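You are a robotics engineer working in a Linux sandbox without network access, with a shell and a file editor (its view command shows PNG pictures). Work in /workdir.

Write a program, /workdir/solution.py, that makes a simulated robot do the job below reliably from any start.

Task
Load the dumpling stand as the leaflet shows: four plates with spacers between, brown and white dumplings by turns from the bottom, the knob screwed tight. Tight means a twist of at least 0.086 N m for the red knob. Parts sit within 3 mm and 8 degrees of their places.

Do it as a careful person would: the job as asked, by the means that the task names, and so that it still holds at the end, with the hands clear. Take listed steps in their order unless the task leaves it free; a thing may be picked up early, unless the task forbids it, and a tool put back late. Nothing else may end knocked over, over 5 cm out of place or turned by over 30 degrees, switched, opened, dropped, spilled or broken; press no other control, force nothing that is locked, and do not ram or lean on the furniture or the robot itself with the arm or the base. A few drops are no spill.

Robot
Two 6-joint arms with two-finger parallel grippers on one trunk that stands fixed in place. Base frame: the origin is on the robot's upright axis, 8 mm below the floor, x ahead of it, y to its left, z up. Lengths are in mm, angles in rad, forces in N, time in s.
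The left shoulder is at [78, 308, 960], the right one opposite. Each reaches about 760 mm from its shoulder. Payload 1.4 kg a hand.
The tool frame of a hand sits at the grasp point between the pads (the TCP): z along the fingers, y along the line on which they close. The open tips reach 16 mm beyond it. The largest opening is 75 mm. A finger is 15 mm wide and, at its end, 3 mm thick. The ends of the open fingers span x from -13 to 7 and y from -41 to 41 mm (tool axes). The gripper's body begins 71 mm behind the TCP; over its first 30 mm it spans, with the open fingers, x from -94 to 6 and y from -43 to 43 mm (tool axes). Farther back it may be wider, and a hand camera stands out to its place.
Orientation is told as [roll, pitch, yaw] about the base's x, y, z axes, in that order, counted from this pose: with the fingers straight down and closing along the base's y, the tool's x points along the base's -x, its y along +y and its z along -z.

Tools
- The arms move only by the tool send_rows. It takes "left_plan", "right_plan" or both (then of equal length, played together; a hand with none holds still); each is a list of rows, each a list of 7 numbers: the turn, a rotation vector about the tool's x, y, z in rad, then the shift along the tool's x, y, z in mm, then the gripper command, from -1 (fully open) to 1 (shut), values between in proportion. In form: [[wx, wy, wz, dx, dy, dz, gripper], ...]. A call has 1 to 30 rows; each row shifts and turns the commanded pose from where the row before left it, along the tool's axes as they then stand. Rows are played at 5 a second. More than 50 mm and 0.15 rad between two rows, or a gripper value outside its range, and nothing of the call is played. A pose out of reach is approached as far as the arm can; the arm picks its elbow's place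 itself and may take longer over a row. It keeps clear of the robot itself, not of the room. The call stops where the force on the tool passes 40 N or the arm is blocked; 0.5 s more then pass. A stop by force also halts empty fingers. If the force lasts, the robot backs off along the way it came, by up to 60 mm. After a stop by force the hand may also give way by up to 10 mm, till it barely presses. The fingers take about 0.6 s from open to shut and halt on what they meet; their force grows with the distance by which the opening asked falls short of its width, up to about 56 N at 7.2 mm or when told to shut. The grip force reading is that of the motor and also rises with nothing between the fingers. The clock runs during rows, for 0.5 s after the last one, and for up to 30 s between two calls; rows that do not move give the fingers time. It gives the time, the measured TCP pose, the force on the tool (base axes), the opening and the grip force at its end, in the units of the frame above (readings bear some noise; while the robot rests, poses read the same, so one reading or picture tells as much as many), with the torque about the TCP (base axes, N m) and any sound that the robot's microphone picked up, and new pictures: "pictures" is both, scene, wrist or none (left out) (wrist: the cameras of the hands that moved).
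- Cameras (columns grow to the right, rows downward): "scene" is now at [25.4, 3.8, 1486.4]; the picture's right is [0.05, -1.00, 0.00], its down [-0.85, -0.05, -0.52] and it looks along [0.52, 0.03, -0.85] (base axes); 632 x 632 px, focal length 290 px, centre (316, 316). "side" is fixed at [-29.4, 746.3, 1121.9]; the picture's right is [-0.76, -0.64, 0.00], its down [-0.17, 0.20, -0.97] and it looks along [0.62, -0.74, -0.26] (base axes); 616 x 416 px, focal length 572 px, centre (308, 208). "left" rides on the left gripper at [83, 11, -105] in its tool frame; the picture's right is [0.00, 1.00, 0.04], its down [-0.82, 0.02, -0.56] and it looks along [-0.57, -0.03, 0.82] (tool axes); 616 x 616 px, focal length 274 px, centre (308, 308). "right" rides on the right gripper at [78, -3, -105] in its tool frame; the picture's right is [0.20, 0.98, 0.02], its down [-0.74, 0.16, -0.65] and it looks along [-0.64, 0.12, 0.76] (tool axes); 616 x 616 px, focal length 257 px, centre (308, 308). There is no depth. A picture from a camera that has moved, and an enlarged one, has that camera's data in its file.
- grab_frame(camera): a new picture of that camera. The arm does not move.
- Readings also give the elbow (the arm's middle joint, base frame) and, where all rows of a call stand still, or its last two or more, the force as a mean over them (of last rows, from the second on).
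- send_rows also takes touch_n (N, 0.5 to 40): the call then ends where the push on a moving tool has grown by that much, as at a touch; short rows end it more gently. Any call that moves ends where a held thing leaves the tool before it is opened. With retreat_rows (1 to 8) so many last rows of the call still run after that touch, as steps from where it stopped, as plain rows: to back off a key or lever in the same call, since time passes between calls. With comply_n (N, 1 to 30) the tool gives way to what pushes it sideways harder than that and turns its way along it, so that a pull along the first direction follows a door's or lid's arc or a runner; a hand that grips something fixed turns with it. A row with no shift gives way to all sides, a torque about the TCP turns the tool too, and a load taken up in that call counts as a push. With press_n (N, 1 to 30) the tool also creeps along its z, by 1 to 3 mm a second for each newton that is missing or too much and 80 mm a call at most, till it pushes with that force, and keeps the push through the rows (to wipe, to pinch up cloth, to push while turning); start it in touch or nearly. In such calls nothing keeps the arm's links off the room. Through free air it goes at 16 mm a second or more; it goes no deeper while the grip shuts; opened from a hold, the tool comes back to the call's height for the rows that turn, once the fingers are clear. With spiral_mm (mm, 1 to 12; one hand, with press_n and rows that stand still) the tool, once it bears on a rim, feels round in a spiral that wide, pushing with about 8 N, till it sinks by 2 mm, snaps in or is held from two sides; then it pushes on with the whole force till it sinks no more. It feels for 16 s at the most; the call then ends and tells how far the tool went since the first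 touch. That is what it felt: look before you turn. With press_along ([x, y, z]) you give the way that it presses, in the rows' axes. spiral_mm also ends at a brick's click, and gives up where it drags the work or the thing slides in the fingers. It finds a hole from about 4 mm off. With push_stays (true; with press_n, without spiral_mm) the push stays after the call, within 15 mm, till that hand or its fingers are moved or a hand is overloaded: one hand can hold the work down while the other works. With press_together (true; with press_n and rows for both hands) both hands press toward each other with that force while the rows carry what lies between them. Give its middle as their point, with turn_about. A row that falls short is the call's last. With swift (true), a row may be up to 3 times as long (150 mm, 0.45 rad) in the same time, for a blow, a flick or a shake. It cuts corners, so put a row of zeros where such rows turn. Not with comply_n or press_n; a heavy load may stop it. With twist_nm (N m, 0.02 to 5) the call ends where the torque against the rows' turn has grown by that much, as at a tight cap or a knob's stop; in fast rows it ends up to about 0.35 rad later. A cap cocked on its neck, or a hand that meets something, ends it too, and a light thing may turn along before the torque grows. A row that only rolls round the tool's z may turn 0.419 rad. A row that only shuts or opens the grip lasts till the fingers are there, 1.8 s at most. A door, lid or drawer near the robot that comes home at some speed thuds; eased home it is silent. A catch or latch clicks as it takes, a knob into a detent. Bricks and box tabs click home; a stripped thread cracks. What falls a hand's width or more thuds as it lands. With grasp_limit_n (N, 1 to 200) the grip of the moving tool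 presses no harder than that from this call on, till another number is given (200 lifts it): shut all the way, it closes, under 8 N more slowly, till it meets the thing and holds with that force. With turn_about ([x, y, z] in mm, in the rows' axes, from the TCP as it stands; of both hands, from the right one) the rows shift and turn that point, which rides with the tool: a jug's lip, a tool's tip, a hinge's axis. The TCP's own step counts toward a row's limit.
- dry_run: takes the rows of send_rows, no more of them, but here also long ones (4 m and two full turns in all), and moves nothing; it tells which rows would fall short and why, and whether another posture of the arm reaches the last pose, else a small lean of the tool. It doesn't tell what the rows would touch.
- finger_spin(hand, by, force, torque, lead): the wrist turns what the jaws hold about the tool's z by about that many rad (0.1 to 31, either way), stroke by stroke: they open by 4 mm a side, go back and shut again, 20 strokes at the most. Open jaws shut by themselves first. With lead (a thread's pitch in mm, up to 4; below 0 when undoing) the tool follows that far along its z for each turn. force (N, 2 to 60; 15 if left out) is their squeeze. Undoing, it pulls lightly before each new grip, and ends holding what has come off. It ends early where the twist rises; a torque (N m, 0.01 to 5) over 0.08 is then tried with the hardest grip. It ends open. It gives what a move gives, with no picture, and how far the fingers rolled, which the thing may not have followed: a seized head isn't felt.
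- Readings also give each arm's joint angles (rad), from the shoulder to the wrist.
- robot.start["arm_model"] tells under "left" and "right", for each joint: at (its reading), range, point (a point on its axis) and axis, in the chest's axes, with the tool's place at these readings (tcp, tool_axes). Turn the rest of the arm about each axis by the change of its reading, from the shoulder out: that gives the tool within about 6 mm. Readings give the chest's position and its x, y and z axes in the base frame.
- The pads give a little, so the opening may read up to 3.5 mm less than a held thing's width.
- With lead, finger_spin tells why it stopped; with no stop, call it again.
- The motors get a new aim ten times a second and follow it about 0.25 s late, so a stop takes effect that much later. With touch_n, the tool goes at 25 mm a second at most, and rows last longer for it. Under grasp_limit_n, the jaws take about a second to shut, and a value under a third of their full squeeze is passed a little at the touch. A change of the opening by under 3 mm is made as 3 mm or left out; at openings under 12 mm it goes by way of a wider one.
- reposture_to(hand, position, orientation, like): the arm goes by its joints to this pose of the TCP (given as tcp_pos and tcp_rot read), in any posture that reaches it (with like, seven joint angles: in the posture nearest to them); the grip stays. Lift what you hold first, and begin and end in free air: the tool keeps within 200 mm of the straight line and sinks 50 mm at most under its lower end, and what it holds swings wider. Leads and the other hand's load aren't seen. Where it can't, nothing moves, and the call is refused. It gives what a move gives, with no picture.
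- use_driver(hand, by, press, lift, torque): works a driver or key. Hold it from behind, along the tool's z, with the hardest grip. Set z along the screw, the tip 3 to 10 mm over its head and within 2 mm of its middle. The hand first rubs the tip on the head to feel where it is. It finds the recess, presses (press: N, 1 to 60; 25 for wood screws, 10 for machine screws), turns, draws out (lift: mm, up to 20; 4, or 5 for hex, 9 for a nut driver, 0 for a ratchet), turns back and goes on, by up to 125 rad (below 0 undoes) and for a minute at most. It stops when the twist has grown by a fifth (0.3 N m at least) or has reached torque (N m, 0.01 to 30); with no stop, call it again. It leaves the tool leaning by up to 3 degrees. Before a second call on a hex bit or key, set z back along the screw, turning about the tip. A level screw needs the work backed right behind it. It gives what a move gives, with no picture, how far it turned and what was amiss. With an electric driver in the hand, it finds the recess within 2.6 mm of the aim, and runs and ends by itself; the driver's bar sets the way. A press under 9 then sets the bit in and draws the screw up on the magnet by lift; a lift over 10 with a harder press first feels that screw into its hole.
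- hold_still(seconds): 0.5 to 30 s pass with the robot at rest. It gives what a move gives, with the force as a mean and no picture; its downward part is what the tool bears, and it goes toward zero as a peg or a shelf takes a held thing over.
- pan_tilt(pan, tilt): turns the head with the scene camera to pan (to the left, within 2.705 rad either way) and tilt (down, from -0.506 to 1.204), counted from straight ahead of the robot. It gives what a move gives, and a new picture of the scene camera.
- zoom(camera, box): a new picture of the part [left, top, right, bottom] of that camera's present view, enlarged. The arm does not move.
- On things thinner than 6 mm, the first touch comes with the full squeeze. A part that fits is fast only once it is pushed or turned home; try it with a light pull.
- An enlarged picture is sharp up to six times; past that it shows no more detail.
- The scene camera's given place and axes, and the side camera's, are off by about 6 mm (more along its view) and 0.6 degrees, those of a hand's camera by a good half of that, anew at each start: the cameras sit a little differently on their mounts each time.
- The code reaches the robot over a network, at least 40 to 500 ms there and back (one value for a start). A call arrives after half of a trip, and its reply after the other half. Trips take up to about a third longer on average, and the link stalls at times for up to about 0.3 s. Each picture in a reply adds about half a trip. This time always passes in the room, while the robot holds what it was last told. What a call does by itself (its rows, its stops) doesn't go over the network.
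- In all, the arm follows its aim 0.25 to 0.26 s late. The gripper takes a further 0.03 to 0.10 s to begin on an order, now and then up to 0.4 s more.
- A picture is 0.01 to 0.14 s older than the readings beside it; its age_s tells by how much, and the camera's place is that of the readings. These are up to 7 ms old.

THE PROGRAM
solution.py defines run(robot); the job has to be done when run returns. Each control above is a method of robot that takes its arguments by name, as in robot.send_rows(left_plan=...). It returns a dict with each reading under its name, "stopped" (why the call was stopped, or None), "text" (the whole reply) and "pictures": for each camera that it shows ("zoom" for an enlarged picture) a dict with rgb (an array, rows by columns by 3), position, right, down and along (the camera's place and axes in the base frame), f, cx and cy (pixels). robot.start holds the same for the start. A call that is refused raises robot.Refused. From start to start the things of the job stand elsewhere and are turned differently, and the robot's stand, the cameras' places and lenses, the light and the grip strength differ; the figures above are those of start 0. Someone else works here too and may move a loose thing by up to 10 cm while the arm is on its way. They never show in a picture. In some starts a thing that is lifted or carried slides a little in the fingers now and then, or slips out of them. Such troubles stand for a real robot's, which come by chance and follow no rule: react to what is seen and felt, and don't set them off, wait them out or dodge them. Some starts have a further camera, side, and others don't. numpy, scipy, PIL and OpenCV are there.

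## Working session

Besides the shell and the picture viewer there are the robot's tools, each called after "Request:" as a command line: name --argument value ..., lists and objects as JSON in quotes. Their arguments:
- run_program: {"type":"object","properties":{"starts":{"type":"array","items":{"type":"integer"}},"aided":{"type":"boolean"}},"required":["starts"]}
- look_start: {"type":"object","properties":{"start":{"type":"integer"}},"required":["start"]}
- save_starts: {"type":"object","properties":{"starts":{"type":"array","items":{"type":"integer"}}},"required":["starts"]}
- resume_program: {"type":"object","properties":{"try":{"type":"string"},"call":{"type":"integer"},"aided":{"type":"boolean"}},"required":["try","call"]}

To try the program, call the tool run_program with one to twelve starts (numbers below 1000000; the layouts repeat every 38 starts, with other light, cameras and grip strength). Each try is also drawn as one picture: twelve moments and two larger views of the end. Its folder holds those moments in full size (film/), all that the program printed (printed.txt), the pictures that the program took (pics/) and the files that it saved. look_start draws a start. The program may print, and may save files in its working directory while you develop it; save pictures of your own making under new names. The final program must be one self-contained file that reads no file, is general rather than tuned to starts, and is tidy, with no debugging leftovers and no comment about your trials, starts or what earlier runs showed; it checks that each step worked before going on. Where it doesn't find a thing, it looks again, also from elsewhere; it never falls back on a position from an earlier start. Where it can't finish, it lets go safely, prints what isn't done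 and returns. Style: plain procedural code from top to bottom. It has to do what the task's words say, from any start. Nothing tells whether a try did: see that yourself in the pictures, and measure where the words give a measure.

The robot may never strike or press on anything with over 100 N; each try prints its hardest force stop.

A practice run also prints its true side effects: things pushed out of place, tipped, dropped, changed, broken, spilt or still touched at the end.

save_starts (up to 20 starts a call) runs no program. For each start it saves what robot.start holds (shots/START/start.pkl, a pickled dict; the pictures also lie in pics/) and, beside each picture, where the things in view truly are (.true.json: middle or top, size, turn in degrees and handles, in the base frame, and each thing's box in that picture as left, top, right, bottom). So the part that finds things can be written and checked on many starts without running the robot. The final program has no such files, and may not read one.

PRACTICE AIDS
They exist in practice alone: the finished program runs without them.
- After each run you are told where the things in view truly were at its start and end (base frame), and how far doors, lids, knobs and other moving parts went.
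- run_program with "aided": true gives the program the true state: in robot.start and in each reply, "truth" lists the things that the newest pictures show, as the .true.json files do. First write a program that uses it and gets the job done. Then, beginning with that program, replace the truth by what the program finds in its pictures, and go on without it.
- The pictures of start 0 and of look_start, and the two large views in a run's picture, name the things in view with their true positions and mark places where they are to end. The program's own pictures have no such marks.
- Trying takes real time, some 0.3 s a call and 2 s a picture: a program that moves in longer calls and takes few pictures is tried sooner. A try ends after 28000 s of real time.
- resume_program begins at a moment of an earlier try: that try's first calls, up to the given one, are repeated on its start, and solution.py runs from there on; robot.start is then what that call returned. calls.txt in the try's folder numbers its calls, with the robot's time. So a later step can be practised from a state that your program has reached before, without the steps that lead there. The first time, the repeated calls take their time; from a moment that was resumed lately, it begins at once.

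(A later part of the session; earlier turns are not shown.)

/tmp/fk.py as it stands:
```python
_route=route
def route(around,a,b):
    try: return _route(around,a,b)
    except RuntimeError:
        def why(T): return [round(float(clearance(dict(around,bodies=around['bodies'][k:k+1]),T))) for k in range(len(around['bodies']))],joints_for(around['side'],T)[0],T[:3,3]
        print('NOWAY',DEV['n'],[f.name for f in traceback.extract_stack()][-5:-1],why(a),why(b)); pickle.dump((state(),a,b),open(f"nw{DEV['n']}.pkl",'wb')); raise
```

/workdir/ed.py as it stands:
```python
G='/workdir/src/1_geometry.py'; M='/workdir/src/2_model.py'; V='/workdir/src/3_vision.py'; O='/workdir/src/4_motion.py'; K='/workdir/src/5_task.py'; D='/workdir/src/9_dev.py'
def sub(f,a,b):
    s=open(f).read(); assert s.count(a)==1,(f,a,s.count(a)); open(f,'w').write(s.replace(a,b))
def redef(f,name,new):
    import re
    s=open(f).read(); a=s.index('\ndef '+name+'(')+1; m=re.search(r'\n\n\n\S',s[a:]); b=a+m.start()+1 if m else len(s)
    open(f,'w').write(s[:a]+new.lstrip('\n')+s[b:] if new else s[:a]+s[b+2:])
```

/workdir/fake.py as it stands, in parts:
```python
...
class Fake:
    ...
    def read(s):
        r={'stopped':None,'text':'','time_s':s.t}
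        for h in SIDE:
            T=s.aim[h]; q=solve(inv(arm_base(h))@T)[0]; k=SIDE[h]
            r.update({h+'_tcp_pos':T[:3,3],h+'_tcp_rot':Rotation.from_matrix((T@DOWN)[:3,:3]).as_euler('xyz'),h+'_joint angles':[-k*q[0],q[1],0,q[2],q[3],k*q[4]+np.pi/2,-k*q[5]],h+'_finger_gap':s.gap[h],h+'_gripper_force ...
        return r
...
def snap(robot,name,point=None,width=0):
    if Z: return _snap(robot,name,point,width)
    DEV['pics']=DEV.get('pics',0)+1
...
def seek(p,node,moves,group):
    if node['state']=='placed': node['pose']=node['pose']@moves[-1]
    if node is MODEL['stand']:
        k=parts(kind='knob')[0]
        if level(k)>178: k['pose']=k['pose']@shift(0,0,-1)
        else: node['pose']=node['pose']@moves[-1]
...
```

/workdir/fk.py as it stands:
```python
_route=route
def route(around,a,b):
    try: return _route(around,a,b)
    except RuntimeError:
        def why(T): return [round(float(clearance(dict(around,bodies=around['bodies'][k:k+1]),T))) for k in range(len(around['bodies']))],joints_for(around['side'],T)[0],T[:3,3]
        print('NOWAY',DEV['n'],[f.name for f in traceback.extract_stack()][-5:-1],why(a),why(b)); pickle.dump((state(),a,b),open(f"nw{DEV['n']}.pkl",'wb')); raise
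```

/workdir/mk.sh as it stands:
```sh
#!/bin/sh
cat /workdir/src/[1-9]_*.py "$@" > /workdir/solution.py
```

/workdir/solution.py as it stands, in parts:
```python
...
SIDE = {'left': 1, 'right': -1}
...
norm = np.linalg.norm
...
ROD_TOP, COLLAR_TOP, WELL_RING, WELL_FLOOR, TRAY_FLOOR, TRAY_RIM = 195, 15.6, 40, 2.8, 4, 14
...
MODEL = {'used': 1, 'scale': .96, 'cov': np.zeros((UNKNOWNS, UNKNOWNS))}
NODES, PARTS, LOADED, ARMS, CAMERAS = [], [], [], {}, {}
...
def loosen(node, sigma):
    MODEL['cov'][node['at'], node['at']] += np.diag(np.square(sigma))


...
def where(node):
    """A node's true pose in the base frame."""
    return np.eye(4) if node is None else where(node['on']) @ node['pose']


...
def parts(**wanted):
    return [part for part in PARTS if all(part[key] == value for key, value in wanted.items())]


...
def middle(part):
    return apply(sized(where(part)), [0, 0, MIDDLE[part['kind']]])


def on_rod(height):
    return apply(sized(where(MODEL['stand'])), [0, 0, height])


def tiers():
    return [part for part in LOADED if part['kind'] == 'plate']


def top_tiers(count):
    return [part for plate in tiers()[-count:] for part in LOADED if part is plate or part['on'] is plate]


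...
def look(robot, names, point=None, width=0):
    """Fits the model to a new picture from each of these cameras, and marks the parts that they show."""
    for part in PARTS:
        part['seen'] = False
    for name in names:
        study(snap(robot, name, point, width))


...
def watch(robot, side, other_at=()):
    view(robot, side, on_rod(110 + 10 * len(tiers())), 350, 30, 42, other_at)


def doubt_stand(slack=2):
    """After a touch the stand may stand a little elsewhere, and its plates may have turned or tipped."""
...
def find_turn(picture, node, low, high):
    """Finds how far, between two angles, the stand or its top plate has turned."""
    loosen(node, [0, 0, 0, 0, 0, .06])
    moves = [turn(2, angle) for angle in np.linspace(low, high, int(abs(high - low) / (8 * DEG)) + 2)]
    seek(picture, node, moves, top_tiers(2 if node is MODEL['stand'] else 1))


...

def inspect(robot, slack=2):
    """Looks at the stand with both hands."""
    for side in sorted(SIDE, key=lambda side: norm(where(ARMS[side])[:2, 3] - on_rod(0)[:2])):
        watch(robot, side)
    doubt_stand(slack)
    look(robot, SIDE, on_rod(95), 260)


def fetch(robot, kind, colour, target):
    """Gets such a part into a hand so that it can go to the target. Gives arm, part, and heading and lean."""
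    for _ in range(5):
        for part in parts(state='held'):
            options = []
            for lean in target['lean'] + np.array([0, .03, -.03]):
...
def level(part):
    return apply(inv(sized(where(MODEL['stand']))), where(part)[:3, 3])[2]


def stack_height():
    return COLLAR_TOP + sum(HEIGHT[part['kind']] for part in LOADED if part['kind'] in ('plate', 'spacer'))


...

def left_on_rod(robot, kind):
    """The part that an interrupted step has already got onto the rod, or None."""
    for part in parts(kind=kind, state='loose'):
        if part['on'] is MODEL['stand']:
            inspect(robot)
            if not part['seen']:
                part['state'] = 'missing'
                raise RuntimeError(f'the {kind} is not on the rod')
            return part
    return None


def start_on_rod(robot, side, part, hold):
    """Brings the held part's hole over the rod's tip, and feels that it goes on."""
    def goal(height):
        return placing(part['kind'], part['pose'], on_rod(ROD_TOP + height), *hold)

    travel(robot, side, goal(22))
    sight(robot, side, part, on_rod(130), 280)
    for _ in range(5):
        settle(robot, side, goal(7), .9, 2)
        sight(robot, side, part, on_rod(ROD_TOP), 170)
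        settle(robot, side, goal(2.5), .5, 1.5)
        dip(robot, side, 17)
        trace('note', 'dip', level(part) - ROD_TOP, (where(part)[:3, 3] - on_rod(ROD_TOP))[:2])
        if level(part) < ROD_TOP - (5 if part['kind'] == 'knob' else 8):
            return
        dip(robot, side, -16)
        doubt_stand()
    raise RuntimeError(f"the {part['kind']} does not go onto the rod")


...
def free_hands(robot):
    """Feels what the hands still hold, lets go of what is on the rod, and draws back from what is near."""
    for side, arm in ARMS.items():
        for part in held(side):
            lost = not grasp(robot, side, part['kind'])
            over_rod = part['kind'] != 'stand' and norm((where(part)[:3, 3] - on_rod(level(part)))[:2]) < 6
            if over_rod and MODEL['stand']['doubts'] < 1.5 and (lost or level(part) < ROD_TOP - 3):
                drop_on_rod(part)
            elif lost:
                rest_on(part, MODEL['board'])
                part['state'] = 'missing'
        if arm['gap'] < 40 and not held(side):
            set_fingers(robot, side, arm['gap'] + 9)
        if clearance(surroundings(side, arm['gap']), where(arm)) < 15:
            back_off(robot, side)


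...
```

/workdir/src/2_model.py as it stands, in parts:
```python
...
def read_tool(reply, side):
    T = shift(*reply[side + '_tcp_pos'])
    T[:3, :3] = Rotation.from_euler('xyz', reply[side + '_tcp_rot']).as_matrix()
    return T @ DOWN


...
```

View /tmp/m.png

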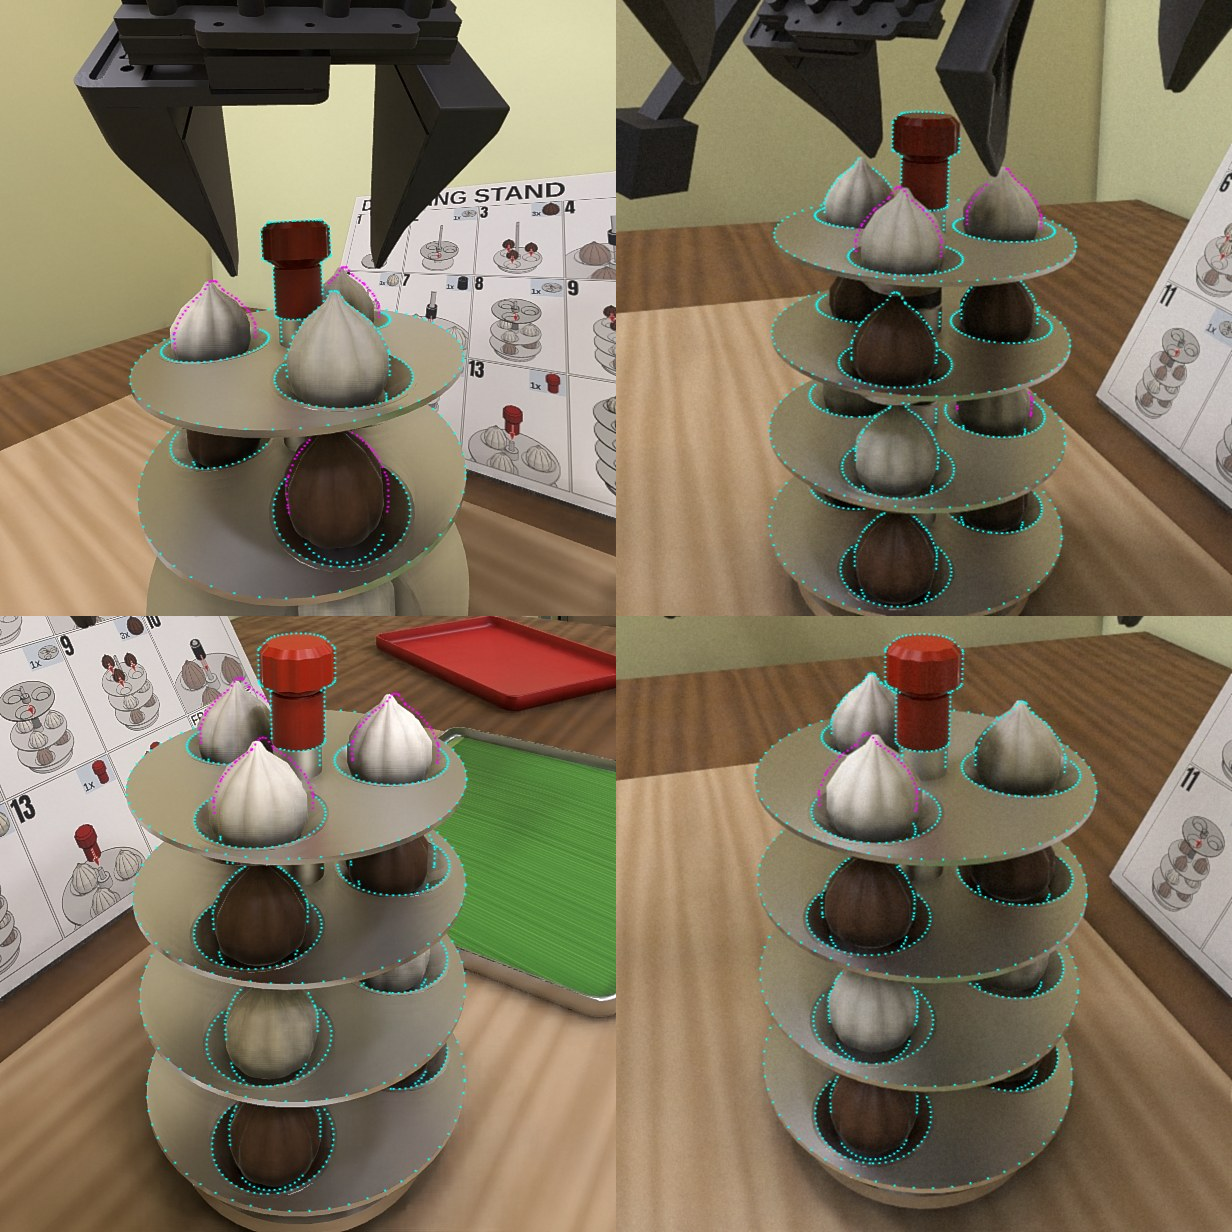

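```bash
cd /workdir && cat > /tmp/e.py <<'EOF'
from ed import *
sub(K, '''    seek(picture, node, moves, top_tiers(2 if node is MODEL['stand'] else 1))''', '''    plates = tiers()[-2:] if node is MODEL['stand'] else [node]
    seek(picture, node, moves, plates + [part for plate in plates for part in LOADED if part['on'] is plate])''')
sub(M, '''def top_tiers(count):
    return [part for plate in tiers()[-count:] for part in LOADED if part is plate or part['on'] is plate]
''', '''def threaded(kind):
    """The parts that were let go on the rod and are not yet known to sit well."""
    return [part for part in parts(kind=kind, state='loose') if part['on'] is MODEL['stand']]
''')
redef(K, 'left_on_rod', '''def left_on_rod(robot, kind):
    """The part that an interrupted step has already got onto the rod, or None."""
    for part in threaded(kind):
        inspect(robot)
        if not part['seen']:
            part['state'] = 'missing'
            raise RuntimeError(f'the {kind} is not on the rod')
        return part
    return None
''')
redef(K, 'inspect', '''def inspect(robot, slack=2):
    """Looks at the stand with both hands."""
    for side in sorted(SIDE, key=lambda side: norm(where(ARMS[side])[:2, 3] - on_rod(0)[:2])):
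        watch(robot, side)
    doubt_stand(slack)
    for part in parts(kind='dumpling', state='placed'):
        loosen(part, [.5, .5, 0, 0, 0, 0])
    look(robot, SIDE, on_rod(95), 260)
    for plate in (tiers() + threaded('plate'))[-1:]:
        if not plate['seen']:
            find_turn(snap(robot, 'left', middle(plate), 200), plate, -np.pi, np.pi)
            look(robot, SIDE, on_rod(95), 260)
''')
sub(K, '''        if level(part) < ROD_TOP - (5 if part['kind'] == 'knob' else 8):
''', '''        if level(part) < ROD_TOP - (5 if part['kind'] == 'knob' else 8) and over_rod(part):
''')
sub(K, '''def stack_height():''', '''def over_rod(part):
    return part['kind'] != 'stand' and norm(where(part)[:3, 3] - on_rod(level(part))) < 6


def stack_height():''')
sub(K, '''            over_rod = part['kind'] != 'stand' and norm((where(part)[:3, 3] - on_rod(level(part)))[:2]) < 6
            if over_rod and''', '''            if over_rod(part) and''')
EOF
PYTHONPATH=. python3 /tmp/e.py; ./mk.sh; grep -n top_tiers solution.py; cat fake.py | head -70
```

```text
# kinematic stand-in for the robot, to shake out programming errors without a run
import sys,os,pickle,glob,time
st=sys.argv[1]
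for f in sorted(glob.glob('/workdir/src/[1-9]_*.py')): exec(compile(open(f).read(),f,'exec'))
L=pickle.load(open(f'/workdir/runs/008_start{st}/log.pkl','rb'))
os.makedirs(f'/tmp/fake{st}',exist_ok=True); os.chdir(f'/tmp/fake{st}')
Z=[r for t,c,r in L if t=='zoom']; Z=[Z[1],Z[2],Z[0]]
class Fake:
    Refused=KeyError; start=L[0][2]; aim={h:read_tool(L[0][2],h) for h in SIDE}; gap={h:75 for h in SIDE}; t=0
    def read(s):
        r={'stopped':None,'text':'','time_s':s.t}
        for h in SIDE:
            T=s.aim[h]; q=solve(inv(arm_base(h))@T)[0]; k=SIDE[h]
            r.update({h+'_tcp_pos':T[:3,3],h+'_tcp_rot':Rotation.from_matrix((T@DOWN)[:3,:3]).as_euler('xyz'),h+'_joint angles':[-k*q[0],q[1],0,q[2],q[3],k*q[4]+np.pi/2,-k*q[5]],h+'_finger_gap':s.gap[h],h+'_gripper_force':2,h+'_moment':[0,0,0],h+'_ft_force':[0,0,0]})
        return r
    def pan_tilt(s,**k): return dict(s.read(),pictures=[r for t,c,r in L if t=='scene'][0]['pictures'])
    def zoom(s,**k): return Z.pop(0)
    def grab_frame(s,camera): return s.start
    def send_rows(s,**k):
        for h in SIDE:
            for row in k.get(h+'_plan',[]):
                assert norm(row[:3])<=.15 and norm(row[3:6])<=50 and abs(row[6])<=1
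                s.aim[h]=s.aim[h]@motion(row[3:6]+row[:3]); s.t+=.2
                near=[GRIP_WIDTH[p['kind']]*MODEL['scale'] for p in known_parts() if p['kind'] in GRIP_WIDTH and (p['on'] is ARMS[h] or norm(apply(sized(where(p)),[0,0,GRIP_HEIGHT[p['kind']]])-(where(ARMS[h])@inv(PAD))[:3,3])<12)]
                s.gap[h]=max([37.5*(1-row[6])]+near)
        s.t+=.8
        return s.read()
FRICTION=FRICTION*1e-3
_snap,_study,_seek,_match,_ft=snap,study,seek,match,find_tray
def snap(robot,name,point=None,width=0):
    if Z: return _snap(robot,name,point,width)
    DEV['pics']=DEV.get('pics',0)+1
def study(p):
    if p: return _study(p)
    for p in PARTS: p.update(seen=True,doubts=0)
def seek(p,node,moves,group):
    if node['state']=='placed': node['pose']=node['pose']@moves[-1]
    if node is MODEL['stand']:
        k=parts(kind='knob')[0]
        if level(k)>178: k['pose']=k['pose']@shift(0,0,-1)
        else: node['pose']=node['pose']@moves[-1]
def match(p,part): return _match(p,part) if p else (1,1,0,None)
def find_tray(p):
    if p[0]: _ft(p)
exec(open("/workdir/fk.py").read())
t0=time.time(); run(Fake()); print(st,'calls',DEV['n'],'pics',DEV.get('pics'),'sim',round(DEV['t']),'cpu',round(time.time()-t0))
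```

```bash
cd /workdir && python3 - <<'EOF'
s=open('fake.py').read()
s=s.replace("    def send_rows(s,**k):","""    def reposture_to(s,hand,position,orientation,like):
        s.aim[hand]=read_tool({hand+'_tcp_pos':position,hand+'_tcp_rot':orientation},hand); return s.read()
    def send_rows(s,**k):""")
open('fake.py','w').write(s)
EOF
ls -d runs/008*; (timeout 500 python3 fake.py 2 & timeout 500 python3 fake.py 13; wait); grep -h -E "TROUBLE|END" /tmp/fake2/trace.txt /tmp/fake13/trace.txt | head
```

```text
runs/008_start0
runs/008_start1
runs/008_start10
runs/008_start11
runs/008_start13
runs/008_start16
runs/008_start19
runs/008_start2
runs/008_start3
runs/008_start5
runs/008_start6
runs/008_start7
13 calls 486 pics 237 sim 1064 cpu 36
2 calls 521 pics 243 sim 1136 cpu 37
[521 1136s] END 20 cpu 36.87
[486 1064s] END 20 cpu 36.28
```

Request:
run_program --starts '[2,3,6,7,8,10,11,12,14,16,18,19]' --aided true

```text
start 2: the program ran to its end; ended at 1724 s after 1027 calls; force stops 0; side effects: none; picture: runs/037_start2/film.png
truly, at the start (base frame, mm): stand foot middle [441.0, -99.0, 836.0], turned -100.0 degrees; steamer plate middle [520.0, 76.0, 753.0], turned -120.0 degrees; brown dumpling middle [478.0, -453.0, 763.0], turned -51.0 degrees; brown dumpling middle [411.0, -462.0, 763.0], turned 123.0 degrees; brown dumpling middle [346.0, -452.0, 763.0], turned 135.0 degrees; black spacer middle [356.0, -38.0, 752.0], turned 4.0 degrees; steamer plate middle [520.0, 223.0, 753.0], turned -82.0 degrees; white dumpling middle [496.0, -305.0, 763.0], turned 73.0 degrees; white dumpling middle [418.0, -303.0, 763.0], turned -58.0 degrees; white dumpling middle [358.0, -300.0, 763.0], turned -122.0 degrees; black spacer middle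 [362.0, -99.0, 752.0], turned 55.0 degrees; steamer plate middle [366.0, 78.0, 753.0], turned -134.0 degrees; brown dumpling middle [501.0, -384.0, 763.0], turned 81.0 degrees; brown dumpling middle [425.0, -370.0, 763.0], turned -171.0 degrees; brown dumpling middle [365.0, -370.0, 763.0], turned -109.0 degrees; black spacer middle [368.0, -153.0, 752.0], turned 26.0 degrees
truly, at the end (base frame, mm): stand foot middle [454.0, -114.0, 836.0], turned -115.0 degrees; steamer plate middle [454.0, -114.0, 815.0], turned 99.0 degrees; brown dumpling middle [491.0, -107.0, 780.0], turned -158.0 degrees; brown dumpling middle [427.0, -86.0, 780.0], turned 144.0 degrees; brown dumpling middle [429.0, -85.0, 869.0], turned 174.0 degrees; black spacer middle [455.0, -114.0, 882.0], turned -58.0 degrees; steamer plate middle [454.0, -115.0, 860.0], turned 100.0 degrees; white dumpling middle [440.0, -150.0, 825.0], turned 119.0 degrees; white dumpling middle [493.0, -106.0, 825.0], turned 169.0 degrees; white dumpling middle [428.0, -86.0, 914.0], turned -85.0 degrees; black spacer middle [454.0, -113.0, 793.0], turned 45.0 degrees; steamer plate middle [454.0, -115.0, 771.0], turned 101.0 degrees; brown dumpling middle [441.0, -152.0, 780.0], turned 98.0 degrees; brown dumpling middle [493.0, -107.0, 869.0], turned 77.0 degrees; brown dumpling middle [442.0, -150.0, 869.0], turned -32.0 degrees; black spacer middle [455.0, -114.0, 838.0], turned -22.0 degrees

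start 3: the program ran to its end; ended at 1082 s after 708 calls; force stops 0; side effects: none; picture: runs/037_start3/film.png
truly, at the start (base frame, mm): stand foot middle [574.0, 96.0, 842.0], turned -89.0 degrees; steamer plate middle [621.0, 251.0, 759.0], turned -27.0 degrees; brown dumpling middle [452.0, -69.0, 769.0], turned -175.0 degrees; brown dumpling middle [527.0, -76.0, 769.0], turned 7.0 degrees; brown dumpling middle [572.0, -54.0, 769.0], turned -66.0 degrees; black spacer middle [457.0, 132.0, 758.0], turned -126.0 degrees; steamer plate middle [616.0, 400.0, 759.0], turned 75.0 degrees; white dumpling middle [470.0, -216.0, 769.0], turned -13.0 degrees; white dumpling middle [525.0, -211.0, 769.0], turned 117.0 degrees; white dumpling middle [603.0, -185.0, 769.0], turned 131.0 degrees; black spacer middle [466.0, 69.0, 758.0], turned -91.0 degrees; steamer plate middle [456.0, 242.0, 759.0], turned -168.0 degrees; brown dumpling middle [451.0, -135.0, 769.0], turned 117.0 degrees; brown dumpling middle [534.0, -149.0, 769.0], turned 70.0 degrees; brown dumpling middle [598.0, -135.0, 769.0], turned 171.0 degrees; black spacer middle [457.0, 20.0, 758.0], turned -124.0 degrees
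truly, at the end (base frame, mm): stand foot middle [574.0, 96.0, 842.0], turned -89.0 degrees; steamer plate middle [574.0, 95.0, 866.0], turned -119.0 degrees; brown dumpling middle [539.0, 112.0, 786.0], turned 165.0 degrees; brown dumpling middle [576.0, 56.0, 786.0], turned 26.0 degrees; brown dumpling middle [541.0, 114.0, 875.0], turned -82.0 degrees; black spacer middle [575.0, 96.0, 799.0], turned -140.0 degrees; steamer plate middle [574.0, 96.0, 821.0], turned -119.0 degrees; white dumpling middle [608.0, 117.0, 830.0], turned -118.0 degrees; white dumpling middle [574.0, 57.0, 830.0], turned 149.0 degrees; white dumpling middle [540.0, 113.0, 919.0], turned 120.0 degrees; black spacer middle [575.0, 96.0, 888.0], turned -128.0 degrees; steamer plate middle [574.0, 95.0, 910.0], turned 1.0 degrees; brown dumpling middle [606.0, 118.0, 786.0], turned -18.0 degrees; brown dumpling middle [609.0, 115.0, 875.0], turned -42.0 degrees; brown dumpling middle [573.0, 56.0, 875.0], turned -113.0 degrees; black spacer middle [575.0, 96.0, 843.0], turned -107.0 degrees
AttributeError: 'int' object has no attribute 'round'

start 6: the program ran to its end; ended at 1951 s after 1063 calls; force stops 0; side effects: none; picture: runs/037_start6/film.png
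truly, at the start (base frame, mm): stand foot middle [427.0, -101.0, 841.0], turned -111.0 degrees; steamer plate middle [484.0, 66.0, 761.0], turned 81.0 degrees; brown dumpling middle [454.0, -468.0, 771.0], turned -15.0 degrees; brown dumpling middle [396.0, -485.0, 771.0], turned -121.0 degrees; brown dumpling middle [341.0, -468.0, 771.0], turned 132.0 degrees; black spacer middle [334.0, -45.0, 760.0], turned 152.0 degrees; steamer plate middle [491.0, 214.0, 761.0], turned -113.0 degrees; white dumpling middle [479.0, -351.0, 771.0], turned 120.0 degrees; white dumpling middle [400.0, -344.0, 771.0], turned 132.0 degrees; white dumpling middle [332.0, -330.0, 771.0], turned 24.0 degrees; black spacer middle [332.0, -114.0, 760.0], turned -42.0 degrees; steamer plate middle [334.0, 74.0, 761.0], turned 41.0 degrees; brown dumpling middle [460.0, -417.0, 771.0], turned 155.0 degrees; brown dumpling middle [411.0, -406.0, 771.0], turned -12.0 degrees; brown dumpling middle [330.0, -409.0, 771.0], turned 171.0 degrees; black spacer middle [336.0, -161.0, 760.0], turned -7.0 degrees
truly, at the end (base frame, mm): stand foot middle [425.0, -96.0, 841.0], turned -122.0 degrees; steamer plate middle [425.0, -96.0, 821.0], turned -13.0 degrees; brown dumpling middle [461.0, -84.0, 873.0], turned -136.0 degrees; brown dumpling middle [417.0, -133.0, 787.0], turned -69.0 degrees; brown dumpling middle [398.0, -72.0, 787.0], turned 126.0 degrees; black spacer middle [426.0, -96.0, 843.0], turned 126.0 degrees; steamer plate middle [425.0, -96.0, 778.0], turned 108.0 degrees; white dumpling middle [416.0, -132.0, 830.0], turned 176.0 degrees; white dumpling middle [461.0, -84.0, 830.0], turned 7.0 degrees; white dumpling middle [417.0, -133.0, 917.0], turned 111.0 degrees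; black spacer middle [425.0, -95.0, 800.0], turned -45.0 degrees; steamer plate middle [425.0, -96.0, 864.0], turned -12.0 degrees; brown dumpling middle [397.0, -71.0, 873.0], turned 151.0 degrees; brown dumpling middle [460.0, -84.0, 787.0], turned -126.0 degrees; brown dumpling middle [417.0, -133.0, 873.0], turned -98.0 degrees; black spacer middle [426.0, -96.0, 886.0], turned -39.0 degrees

start 7: the program ran to its end; ended at 1769 s after 1151 calls; force stops 0; side effects: stand dumpling broken; picture: runs/037_start7/film.png
truly, at the start (base frame, mm): stand foot middle [591.0, -19.0, 840.0], turned -97.0 degrees; steamer plate middle [603.0, 211.0, 758.0], turned -111.0 degrees; brown dumpling middle [422.0, -307.0, 768.0], turned 144.0 degrees; brown dumpling middle [424.0, -234.0, 768.0], turned 46.0 degrees; brown dumpling middle [411.0, -179.0, 768.0], turned -20.0 degrees; black spacer middle [434.0, 86.0, 757.0], turned 39.0 degrees; steamer plate middle [586.0, 371.0, 758.0], turned -60.0 degrees; white dumpling middle [526.0, -300.0, 768.0], turned 83.0 degrees; white dumpling middle [546.0, -241.0, 768.0], turned 94.0 degrees; white dumpling middle [534.0, -194.0, 768.0], turned 5.0 degrees; black spacer middle [448.0, 24.0, 757.0], turned 83.0 degrees; steamer plate middle [432.0, 200.0, 758.0], turned 127.0 degrees; brown dumpling middle [474.0, -310.0, 768.0], turned -141.0 degrees; brown dumpling middle [479.0, -228.0, 768.0], turned -147.0 degrees; brown dumpling middle [492.0, -170.0, 768.0], turned 59.0 degrees; black spacer middle [440.0, -40.0, 757.0], turned 143.0 degrees
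truly, at the end (base frame, mm): stand foot middle [588.0, -15.0, 840.0], turned -114.0 degrees; steamer plate middle [588.0, -15.0, 819.0], turned 98.0 degrees; brown dumpling middle [564.0, 15.0, 872.0], turned -164.0 degrees; brown dumpling middle [625.0, -9.0, 784.0], turned -91.0 degrees; brown dumpling middle [564.0, 14.0, 784.0], turned -42.0 degrees; black spacer middle [588.0, -14.0, 797.0], turned 16.0 degrees; steamer plate middle [588.0, -15.0, 863.0], turned 97.0 degrees; white dumpling middle [564.0, 14.0, 916.0], turned 86.0 degrees; white dumpling middle [619.0, 2.0, 914.0], turned -134.0 degrees; white dumpling middle [574.0, -51.0, 828.0], turned 67.0 degrees; black spacer middle [588.0, -15.0, 885.0], turned 28.0 degrees; steamer plate middle [588.0, -15.0, 775.0], turned -21.0 degrees; brown dumpling middle [573.0, -50.0, 872.0], turned -47.0 degrees; brown dumpling middle [575.0, -50.0, 784.0], turned -128.0 degrees; brown dumpling middle [626.0, -12.0, 872.0], turned -96.0 degrees; black spacer middle [588.0, -14.0, 841.0], turned 119.0 degrees
Not sure: a white dumpling may be out of its place.

start 8: the program ran to its end; ended at 1924 s after 1098 calls; force stops 0; side effects: none; picture: runs/037_start8/film.png
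truly, at the start (base frame, mm): stand foot middle [533.0, 107.0, 837.0], turned -74.0 degrees; steamer plate middle [581.0, 285.0, 753.0], turned 60.0 degrees; brown dumpling middle [621.0, -251.0, 764.0], turned 122.0 degrees; brown dumpling middle [557.0, -235.0, 764.0], turned -126.0 degrees; brown dumpling middle [498.0, -233.0, 764.0], turned 122.0 degrees; black spacer middle [456.0, 146.0, 752.0], turned 19.0 degrees; steamer plate middle [559.0, 435.0, 753.0], turned 51.0 degrees; white dumpling middle [622.0, -98.0, 764.0], turned 36.0 degrees; white dumpling middle [549.0, -113.0, 764.0], turned 83.0 degrees; white dumpling middle [492.0, -104.0, 764.0], turned -102.0 degrees; black spacer middle [446.0, 107.0, 752.0], turned -59.0 degrees; steamer plate middle [434.0, 261.0, 753.0], turned -134.0 degrees; brown dumpling middle [626.0, -167.0, 764.0], turned 54.0 degrees; brown dumpling middle [541.0, -180.0, 764.0], turned 112.0 degrees; brown dumpling middle [492.0, -168.0, 764.0], turned -64.0 degrees; black spacer middle [458.0, 37.0, 752.0], turned -3.0 degrees
truly, at the end (base frame, mm): stand foot middle [545.0, 124.0, 837.0], turned -99.0 degrees; steamer plate middle [545.0, 124.0, 861.0], turned -136.0 degrees; brown dumpling middle [534.0, 89.0, 871.0], turned 167.0 degrees; brown dumpling middle [535.0, 86.0, 780.0], turned -82.0 degrees; brown dumpling middle [582.0, 135.0, 871.0], turned -10.0 degrees; black spacer middle [546.0, 125.0, 794.0], turned -4.0 degrees; steamer plate middle [545.0, 124.0, 907.0], turned -133.0 degrees; white dumpling middle [515.0, 152.0, 916.0], turned -4.0 degrees; white dumpling middle [517.0, 150.0, 826.0], turned 66.0 degrees; white dumpling middle [533.0, 87.0, 826.0], turned -128.0 degrees; black spacer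 middle [546.0, 124.0, 839.0], turned -102.0 degrees; steamer plate middle [545.0, 124.0, 816.0], turned 105.0 degrees; brown dumpling middle [517.0, 153.0, 871.0], turned 38.0 degrees; brown dumpling middle [517.0, 152.0, 780.0], turned 84.0 degrees; brown dumpling middle [583.0, 133.0, 780.0], turned 145.0 degrees; black spacer middle [546.0, 124.0, 884.0], turned -53.0 degrees

start 10: the program ran to its end; ended at 1680 s after 1037 calls; force stops 0; side effects: none; picture: runs/037_start10/film.png
truly, at the start (base frame, mm): stand foot middle [463.0, 113.0, 828.0], turned -82.0 degrees; steamer plate middle [508.0, 281.0, 749.0], turned -116.0 degrees; brown dumpling middle [502.0, -232.0, 759.0], turned -37.0 degrees; brown dumpling middle [449.0, -227.0, 759.0], turned -53.0 degrees; brown dumpling middle [376.0, -225.0, 759.0], turned 170.0 degrees; black spacer middle [365.0, 178.0, 748.0], turned 167.0 degrees; steamer plate middle [528.0, 443.0, 749.0], turned -177.0 degrees; white dumpling middle [508.0, -105.0, 759.0], turned -157.0 degrees; white dumpling middle [449.0, -90.0, 759.0], turned -89.0 degrees; white dumpling middle [367.0, -101.0, 759.0], turned 172.0 degrees; black spacer middle [376.0, 103.0, 748.0], turned 166.0 degrees; steamer plate middle [356.0, 295.0, 749.0], turned 101.0 degrees; brown dumpling middle [490.0, -151.0, 759.0], turned 1.0 degrees; brown dumpling middle [433.0, -164.0, 759.0], turned -84.0 degrees; brown dumpling middle [376.0, -149.0, 759.0], turned -2.0 degrees; black spacer middle [385.0, 55.0, 748.0], turned 75.0 degrees
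truly, at the end (base frame, mm): stand foot middle [475.0, 122.0, 828.0], turned -95.0 degrees; steamer plate middle [475.0, 122.0, 851.0], turned 116.0 degrees; brown dumpling middle [477.0, 85.0, 775.0], turned -19.0 degrees; brown dumpling middle [444.0, 139.0, 775.0], turned -51.0 degrees; brown dumpling middle [472.0, 85.0, 860.0], turned -180.0 degrees; black spacer middle [476.0, 122.0, 872.0], turned 85.0 degrees; steamer plate middle [476.0, 122.0, 808.0], turned -3.0 degrees; white dumpling middle [507.0, 141.0, 902.0], turned 81.0 degrees; white dumpling middle [473.0, 87.0, 817.0], turned -53.0 degrees; white dumpling middle [443.0, 139.0, 902.0], turned 141.0 degrees; black spacer middle [475.0, 123.0, 787.0], turned 165.0 degrees; steamer plate middle [475.0, 121.0, 893.0], turned 1.0 degrees; brown dumpling middle [508.0, 141.0, 860.0], turned -144.0 degrees; brown dumpling middle [508.0, 140.0, 775.0], turned 139.0 degrees; brown dumpling middle [445.0, 142.0, 860.0], turned -47.0 degrees; black spacer middle [476.0, 122.0, 830.0], turned 33.0 degrees
Not sure: a brown dumpling may be out of its place.

start 11: the program ran to its end; ended at 1742 s after 1012 calls; force stops 0; side effects: none; picture: runs/037_start11/film.png
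truly, at the start (base frame, mm): stand foot middle [539.0, -97.0, 836.0], turned -98.0 degrees; steamer plate middle [543.0, 88.0, 754.0], turned 48.0 degrees; brown dumpling middle [479.0, -413.0, 765.0], turned -31.0 degrees; brown dumpling middle [418.0, -396.0, 765.0], turned -117.0 degrees; brown dumpling middle [356.0, -407.0, 765.0], turned 65.0 degrees; black spacer middle [380.0, -20.0, 753.0], turned 141.0 degrees; steamer plate middle [548.0, 253.0, 754.0], turned -119.0 degrees; white dumpling middle [513.0, -299.0, 765.0], turned 121.0 degrees; white dumpling middle [443.0, -295.0, 765.0], turned 36.0 degrees; white dumpling middle [363.0, -272.0, 765.0], turned 89.0 degrees; black spacer middle [370.0, -67.0, 753.0], turned 131.0 degrees; steamer plate middle [395.0, 99.0, 754.0], turned 104.0 degrees; brown dumpling middle [494.0, -369.0, 765.0], turned -155.0 degrees; brown dumpling middle [439.0, -349.0, 765.0], turned -138.0 degrees; brown dumpling middle [384.0, -335.0, 765.0], turned 64.0 degrees; black spacer middle [372.0, -120.0, 753.0], turned -107.0 degrees
truly, at the end (base frame, mm): stand foot middle [540.0, -91.0, 836.0], turned -106.0 degrees; steamer plate middle [540.0, -91.0, 815.0], turned -137.0 degrees; brown dumpling middle [516.0, -62.0, 868.0], turned -70.0 degrees; brown dumpling middle [576.0, -82.0, 780.0], turned 111.0 degrees; brown dumpling middle [530.0, -126.0, 780.0], turned 147.0 degrees; black spacer middle [541.0, -90.0, 793.0], turned 116.0 degrees; steamer plate middle [540.0, -91.0, 859.0], turned 100.0 degrees; white dumpling middle [576.0, -81.0, 912.0], turned -5.0 degrees; white dumpling middle [578.0, -81.0, 824.0], turned -76.0 degrees; white dumpling middle [531.0, -127.0, 912.0], turned 149.0 degrees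; black spacer middle [541.0, -90.0, 837.0], turned 136.0 degrees; steamer plate middle [540.0, -91.0, 771.0], turned -17.0 degrees; brown dumpling middle [527.0, -127.0, 868.0], turned -117.0 degrees; brown dumpling middle [514.0, -64.0, 780.0], turned -142.0 degrees; brown dumpling middle [579.0, -83.0, 868.0], turned -70.0 degrees; black spacer middle [541.0, -91.0, 881.0], turned -171.0 degrees

start 12: the program ran to its end; ended at 1696 s after 1044 calls; force stops 0; side effects: none; picture: runs/037_start12/film.png
truly, at the start (base frame, mm): stand foot middle [546.0, 43.0, 835.0], turned 175.0 degrees; steamer plate middle [571.0, 224.0, 754.0], turned 161.0 degrees; brown dumpling middle [395.0, -255.0, 765.0], turned -55.0 degrees; brown dumpling middle [403.0, -208.0, 765.0], turned -59.0 degrees; brown dumpling middle [408.0, -145.0, 765.0], turned 119.0 degrees; black spacer middle [416.0, 124.0, 754.0], turned 135.0 degrees; steamer plate middle [592.0, 397.0, 754.0], turned -89.0 degrees; white dumpling middle [518.0, -270.0, 765.0], turned 48.0 degrees; white dumpling middle [534.0, -197.0, 765.0], turned 35.0 degrees; white dumpling middle [527.0, -147.0, 765.0], turned -7.0 degrees; black spacer middle [414.0, 48.0, 754.0], turned 34.0 degrees; steamer plate middle [420.0, 241.0, 754.0], turned -97.0 degrees; brown dumpling middle [463.0, -262.0, 765.0], turned 173.0 degrees; brown dumpling middle [453.0, -201.0, 765.0], turned -122.0 degrees; brown dumpling middle [462.0, -125.0, 765.0], turned -94.0 degrees; black spacer middle [421.0, -8.0, 754.0], turned -110.0 degrees
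truly, at the end (base frame, mm): stand foot middle [545.0, 45.0, 835.0], turned 168.0 degrees; steamer plate middle [545.0, 45.0, 814.0], turned -8.0 degrees; brown dumpling middle [515.0, 69.0, 866.0], turned -86.0 degrees; brown dumpling middle [539.0, 8.0, 866.0], turned -21.0 degrees; brown dumpling middle [581.0, 58.0, 866.0], turned -8.0 degrees; black spacer middle [546.0, 45.0, 793.0], turned 43.0 degrees; steamer plate middle [545.0, 45.0, 858.0], turned 111.0 degrees; white dumpling middle [542.0, 7.0, 910.0], turned 126.0 degrees; white dumpling middle [580.0, 60.0, 910.0], turned -127.0 degrees; white dumpling middle [515.0, 67.0, 910.0], turned -16.0 degrees; black spacer middle [546.0, 45.0, 879.0], turned 31.0 degrees; steamer plate middle [545.0, 45.0, 771.0], turned 114.0 degrees; brown dumpling middle [577.0, 61.0, 780.0], turned 45.0 degrees; brown dumpling middle [515.0, 68.0, 780.0], turned -158.0 degrees; brown dumpling middle [541.0, 8.0, 780.0], turned -76.0 degrees; black spacer middle [546.0, 46.0, 836.0], turned -109.0 degrees

start 14: the program ran to its end; ended at 1259 s after 733 calls; force stops 0; side effects: stand plate is still touched; picture: runs/037_start14/film.png
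truly, at the start (base frame, mm): stand foot middle [467.0, -103.0, 848.0], turned -76.0 degrees; steamer plate middle [496.0, 87.0, 765.0], turned -49.0 degrees; brown dumpling middle [520.0, -423.0, 775.0], turned 160.0 degrees; brown dumpling middle [434.0, -423.0, 775.0], turned -23.0 degrees; brown dumpling middle [365.0, -431.0, 775.0], turned -25.0 degrees; black spacer middle [351.0, -33.0, 764.0], turned -3.0 degrees; steamer plate middle [494.0, 252.0, 765.0], turned -142.0 degrees; white dumpling middle [513.0, -303.0, 775.0], turned -123.0 degrees; white dumpling middle [425.0, -301.0, 775.0], turned -120.0 degrees; white dumpling middle [358.0, -309.0, 775.0], turned 62.0 degrees; black spacer middle [344.0, -77.0, 764.0], turned 134.0 degrees; steamer plate middle [346.0, 96.0, 765.0], turned -79.0 degrees; brown dumpling middle [507.0, -353.0, 775.0], turned 27.0 degrees; brown dumpling middle [432.0, -357.0, 775.0], turned -23.0 degrees; brown dumpling middle [369.0, -362.0, 775.0], turned -34.0 degrees; black spacer middle [346.0, -145.0, 764.0], turned 5.0 degrees
truly, at the end (base frame, mm): stand foot middle [467.0, -103.0, 848.0], turned -76.0 degrees; steamer plate middle [467.0, -103.0, 872.0], turned -132.0 degrees; brown dumpling middle [460.0, -143.0, 791.0], turned -155.0 degrees; brown dumpling middle [505.0, -89.0, 791.0], turned -142.0 degrees; brown dumpling middle [504.0, -91.0, 881.0], turned -98.0 degrees; black spacer middle [467.0, -103.0, 805.0], turned 4.0 degrees; steamer plate middle [467.0, -103.0, 827.0], turned 106.0 degrees; white dumpling middle [432.0, -85.0, 928.0], turned -128.0 degrees; white dumpling middle [500.0, -85.0, 928.0], turned 127.0 degrees; white dumpling middle [358.0, -309.0, 775.0], turned 62.0 degrees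; black spacer middle [467.0, -102.0, 850.0], turned 133.0 degrees; steamer plate middle [467.0, -103.0, 917.0], turned -122.0 degrees; brown dumpling middle [437.0, -78.0, 881.0], turned 0.0 degrees; brown dumpling middle [436.0, -78.0, 791.0], turned -29.0 degrees; brown dumpling middle [458.0, -143.0, 881.0], turned -23.0 degrees; black spacer middle [467.0, -103.0, 894.0], turned -87.0 degrees
AttributeError: 'int' object has no attribute 'round'

start 16: the program ran to its end; ended at 1722 s after 1082 calls; force stops 0; side effects: stand dumpling broken; picture: runs/037_start16/film.png
truly, at the start (base frame, mm): stand foot middle [454.0, 82.0, 847.0], turned -93.0 degrees; steamer plate middle [492.0, 269.0, 763.0], turned -126.0 degrees; brown dumpling middle [502.0, -232.0, 773.0], turned -100.0 degrees; brown dumpling middle [439.0, -239.0, 773.0], turned -38.0 degrees; brown dumpling middle [387.0, -261.0, 773.0], turned 142.0 degrees; black spacer middle [339.0, 166.0, 762.0], turned 102.0 degrees; steamer plate middle [483.0, 425.0, 763.0], turned 151.0 degrees; white dumpling middle [496.0, -108.0, 773.0], turned -107.0 degrees; white dumpling middle [443.0, -108.0, 773.0], turned -49.0 degrees; white dumpling middle [382.0, -125.0, 773.0], turned -95.0 degrees; black spacer middle [357.0, 108.0, 762.0], turned 54.0 degrees; steamer plate middle [328.0, 271.0, 763.0], turned -161.0 degrees; brown dumpling middle [526.0, -168.0, 773.0], turned -115.0 degrees; brown dumpling middle [456.0, -184.0, 773.0], turned -65.0 degrees; brown dumpling middle [369.0, -183.0, 773.0], turned -26.0 degrees; black spacer middle [366.0, 49.0, 762.0], turned 54.0 degrees
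truly, at the end (base frame, mm): stand foot middle [457.0, 88.0, 847.0], turned -104.0 degrees; steamer plate middle [457.0, 88.0, 826.0], turned 120.0 degrees; brown dumpling middle [456.0, 48.0, 790.0], turned -60.0 degrees; brown dumpling middle [491.0, 109.0, 790.0], turned 178.0 degrees; brown dumpling middle [456.0, 50.0, 880.0], turned -156.0 degrees; black spacer middle [457.0, 88.0, 894.0], turned 56.0 degrees; steamer plate middle [457.0, 88.0, 780.0], turned 2.0 degrees; white dumpling middle [491.0, 109.0, 926.0], turned 127.0 degrees; white dumpling middle [423.0, 106.0, 926.0], turned -80.0 degrees; white dumpling middle [456.0, 51.0, 835.0], turned -97.0 degrees; black spacer middle [457.0, 89.0, 848.0], turned 21.0 degrees; steamer plate middle [457.0, 89.0, 871.0], turned 119.0 degrees; brown dumpling middle [491.0, 108.0, 880.0], turned 116.0 degrees; brown dumpling middle [423.0, 107.0, 790.0], turned -45.0 degrees; brown dumpling middle [424.0, 110.0, 880.0], turned -53.0 degrees; black spacer middle [457.0, 89.0, 803.0], turned 15.0 degrees

start 18: the program ran to its end; ended at 1662 s after 1116 calls; force stops 0; side effects: stand dumpling broken; stand dumpling broken; picture: runs/037_start18/film.png
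truly, at the start (base frame, mm): stand foot middle [604.0, -78.0, 852.0], turned -176.0 degrees; steamer plate middle [627.0, 82.0, 767.0], turned 83.0 degrees; brown dumpling middle [447.0, -222.0, 778.0], turned 144.0 degrees; brown dumpling middle [495.0, -213.0, 778.0], turned -31.0 degrees; brown dumpling middle [566.0, -217.0, 778.0], turned -164.0 degrees; black spacer middle [456.0, -9.0, 766.0], turned 34.0 degrees; steamer plate middle [646.0, 251.0, 767.0], turned -147.0 degrees; white dumpling middle [457.0, -341.0, 778.0], turned 67.0 degrees; white dumpling middle [520.0, -331.0, 778.0], turned 11.0 degrees; white dumpling middle [569.0, -331.0, 778.0], turned -67.0 degrees; black spacer middle [469.0, -78.0, 766.0], turned -165.0 degrees; steamer plate middle [469.0, 109.0, 767.0], turned 124.0 degrees; brown dumpling middle [423.0, -279.0, 778.0], turned 100.0 degrees; brown dumpling middle [497.0, -276.0, 778.0], turned -137.0 degrees; brown dumpling middle [572.0, -279.0, 778.0], turned -158.0 degrees; black spacer middle [470.0, -117.0, 766.0], turned 158.0 degrees
truly, at the end (base frame, mm): stand foot middle [573.0, -40.0, 852.0], turned 160.0 degrees; steamer plate middle [573.0, -40.0, 876.0], turned -36.0 degrees; brown dumpling middle [556.0, -4.0, 795.0], turned 109.0 degrees; brown dumpling middle [557.0, -4.0, 885.0], turned -50.0 degrees; brown dumpling middle [613.0, -44.0, 885.0], turned 50.0 degrees; black spacer middle [574.0, -39.0, 808.0], turned -18.0 degrees; steamer plate middle [573.0, -40.0, 921.0], turned 86.0 degrees; white dumpling middle [549.0, -72.0, 840.0], turned 77.0 degrees; white dumpling middle [613.0, -44.0, 840.0], turned -124.0 degrees; white dumpling middle [551.0, -72.0, 931.0], turned -49.0 degrees; black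 spacer middle [574.0, -39.0, 899.0], turned -160.0 degrees; steamer plate middle [573.0, -40.0, 785.0], turned -35.0 degrees; brown dumpling middle [612.0, -43.0, 795.0], turned -53.0 degrees; brown dumpling middle [550.0, -72.0, 795.0], turned -136.0 degrees; brown dumpling middle [550.0, -72.0, 885.0], turned -115.0 degrees; black spacer middle [574.0, -39.0, 853.0], turned 90.0 degrees

start 19: the program ran to its end; ended at 1831 s after 1066 calls; force stops 0; side effects: none; picture: runs/037_start19/film.png
truly, at the start (base frame, mm): stand foot middle [512.0, 56.0, 830.0], turned -69.0 degrees; steamer plate middle [492.0, 257.0, 750.0], turned -9.0 degrees; brown dumpling middle [422.0, -88.0, 760.0], turned 103.0 degrees; brown dumpling middle [504.0, -75.0, 760.0], turned -60.0 degrees; brown dumpling middle [554.0, -58.0, 760.0], turned -113.0 degrees; black spacer middle [367.0, 84.0, 749.0], turned 61.0 degrees; steamer plate middle [460.0, 402.0, 750.0], turned -121.0 degrees; white dumpling middle [442.0, -221.0, 760.0], turned 40.0 degrees; white dumpling middle [506.0, -219.0, 760.0], turned 15.0 degrees; white dumpling middle [583.0, -197.0, 760.0], turned -168.0 degrees; black spacer middle [388.0, 49.0, 749.0], turned 69.0 degrees; steamer plate middle [347.0, 214.0, 750.0], turned 41.0 degrees; brown dumpling middle [447.0, -147.0, 760.0], turned -156.0 degrees; brown dumpling middle [496.0, -149.0, 760.0], turned 14.0 degrees; brown dumpling middle [565.0, -130.0, 760.0], turned 131.0 degrees; black spacer middle [413.0, -8.0, 749.0], turned -65.0 degrees
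truly, at the end (base frame, mm): stand foot middle [518.0, 57.0, 830.0], turned -81.0 degrees; steamer plate middle [518.0, 57.0, 809.0], turned -126.0 degrees; brown dumpling middle [514.0, 19.0, 775.0], turned 106.0 degrees; brown dumpling middle [551.0, 72.0, 775.0], turned 159.0 degrees; brown dumpling middle [513.0, 19.0, 861.0], turned -109.0 degrees; black spacer middle [518.0, 57.0, 831.0], turned 48.0 degrees; steamer plate middle [517.0, 57.0, 767.0], turned 115.0 degrees; white dumpling middle [552.0, 74.0, 818.0], turned -78.0 degrees; white dumpling middle [515.0, 21.0, 818.0], turned 44.0 degrees; white dumpling middle [486.0, 78.0, 818.0], turned -163.0 degrees; black spacer middle [518.0, 57.0, 788.0], turned 37.0 degrees; steamer plate middle [518.0, 56.0, 895.0], turned -123.0 degrees; brown dumpling middle [487.0, 78.0, 775.0], turned -177.0 degrees; brown dumpling middle [552.0, 72.0, 861.0], turned -111.0 degrees; brown dumpling middle [488.0, 79.0, 861.0], turned 127.0 degrees; black spacer middle [518.0, 57.0, 874.0], turned -97.0 degrees
```

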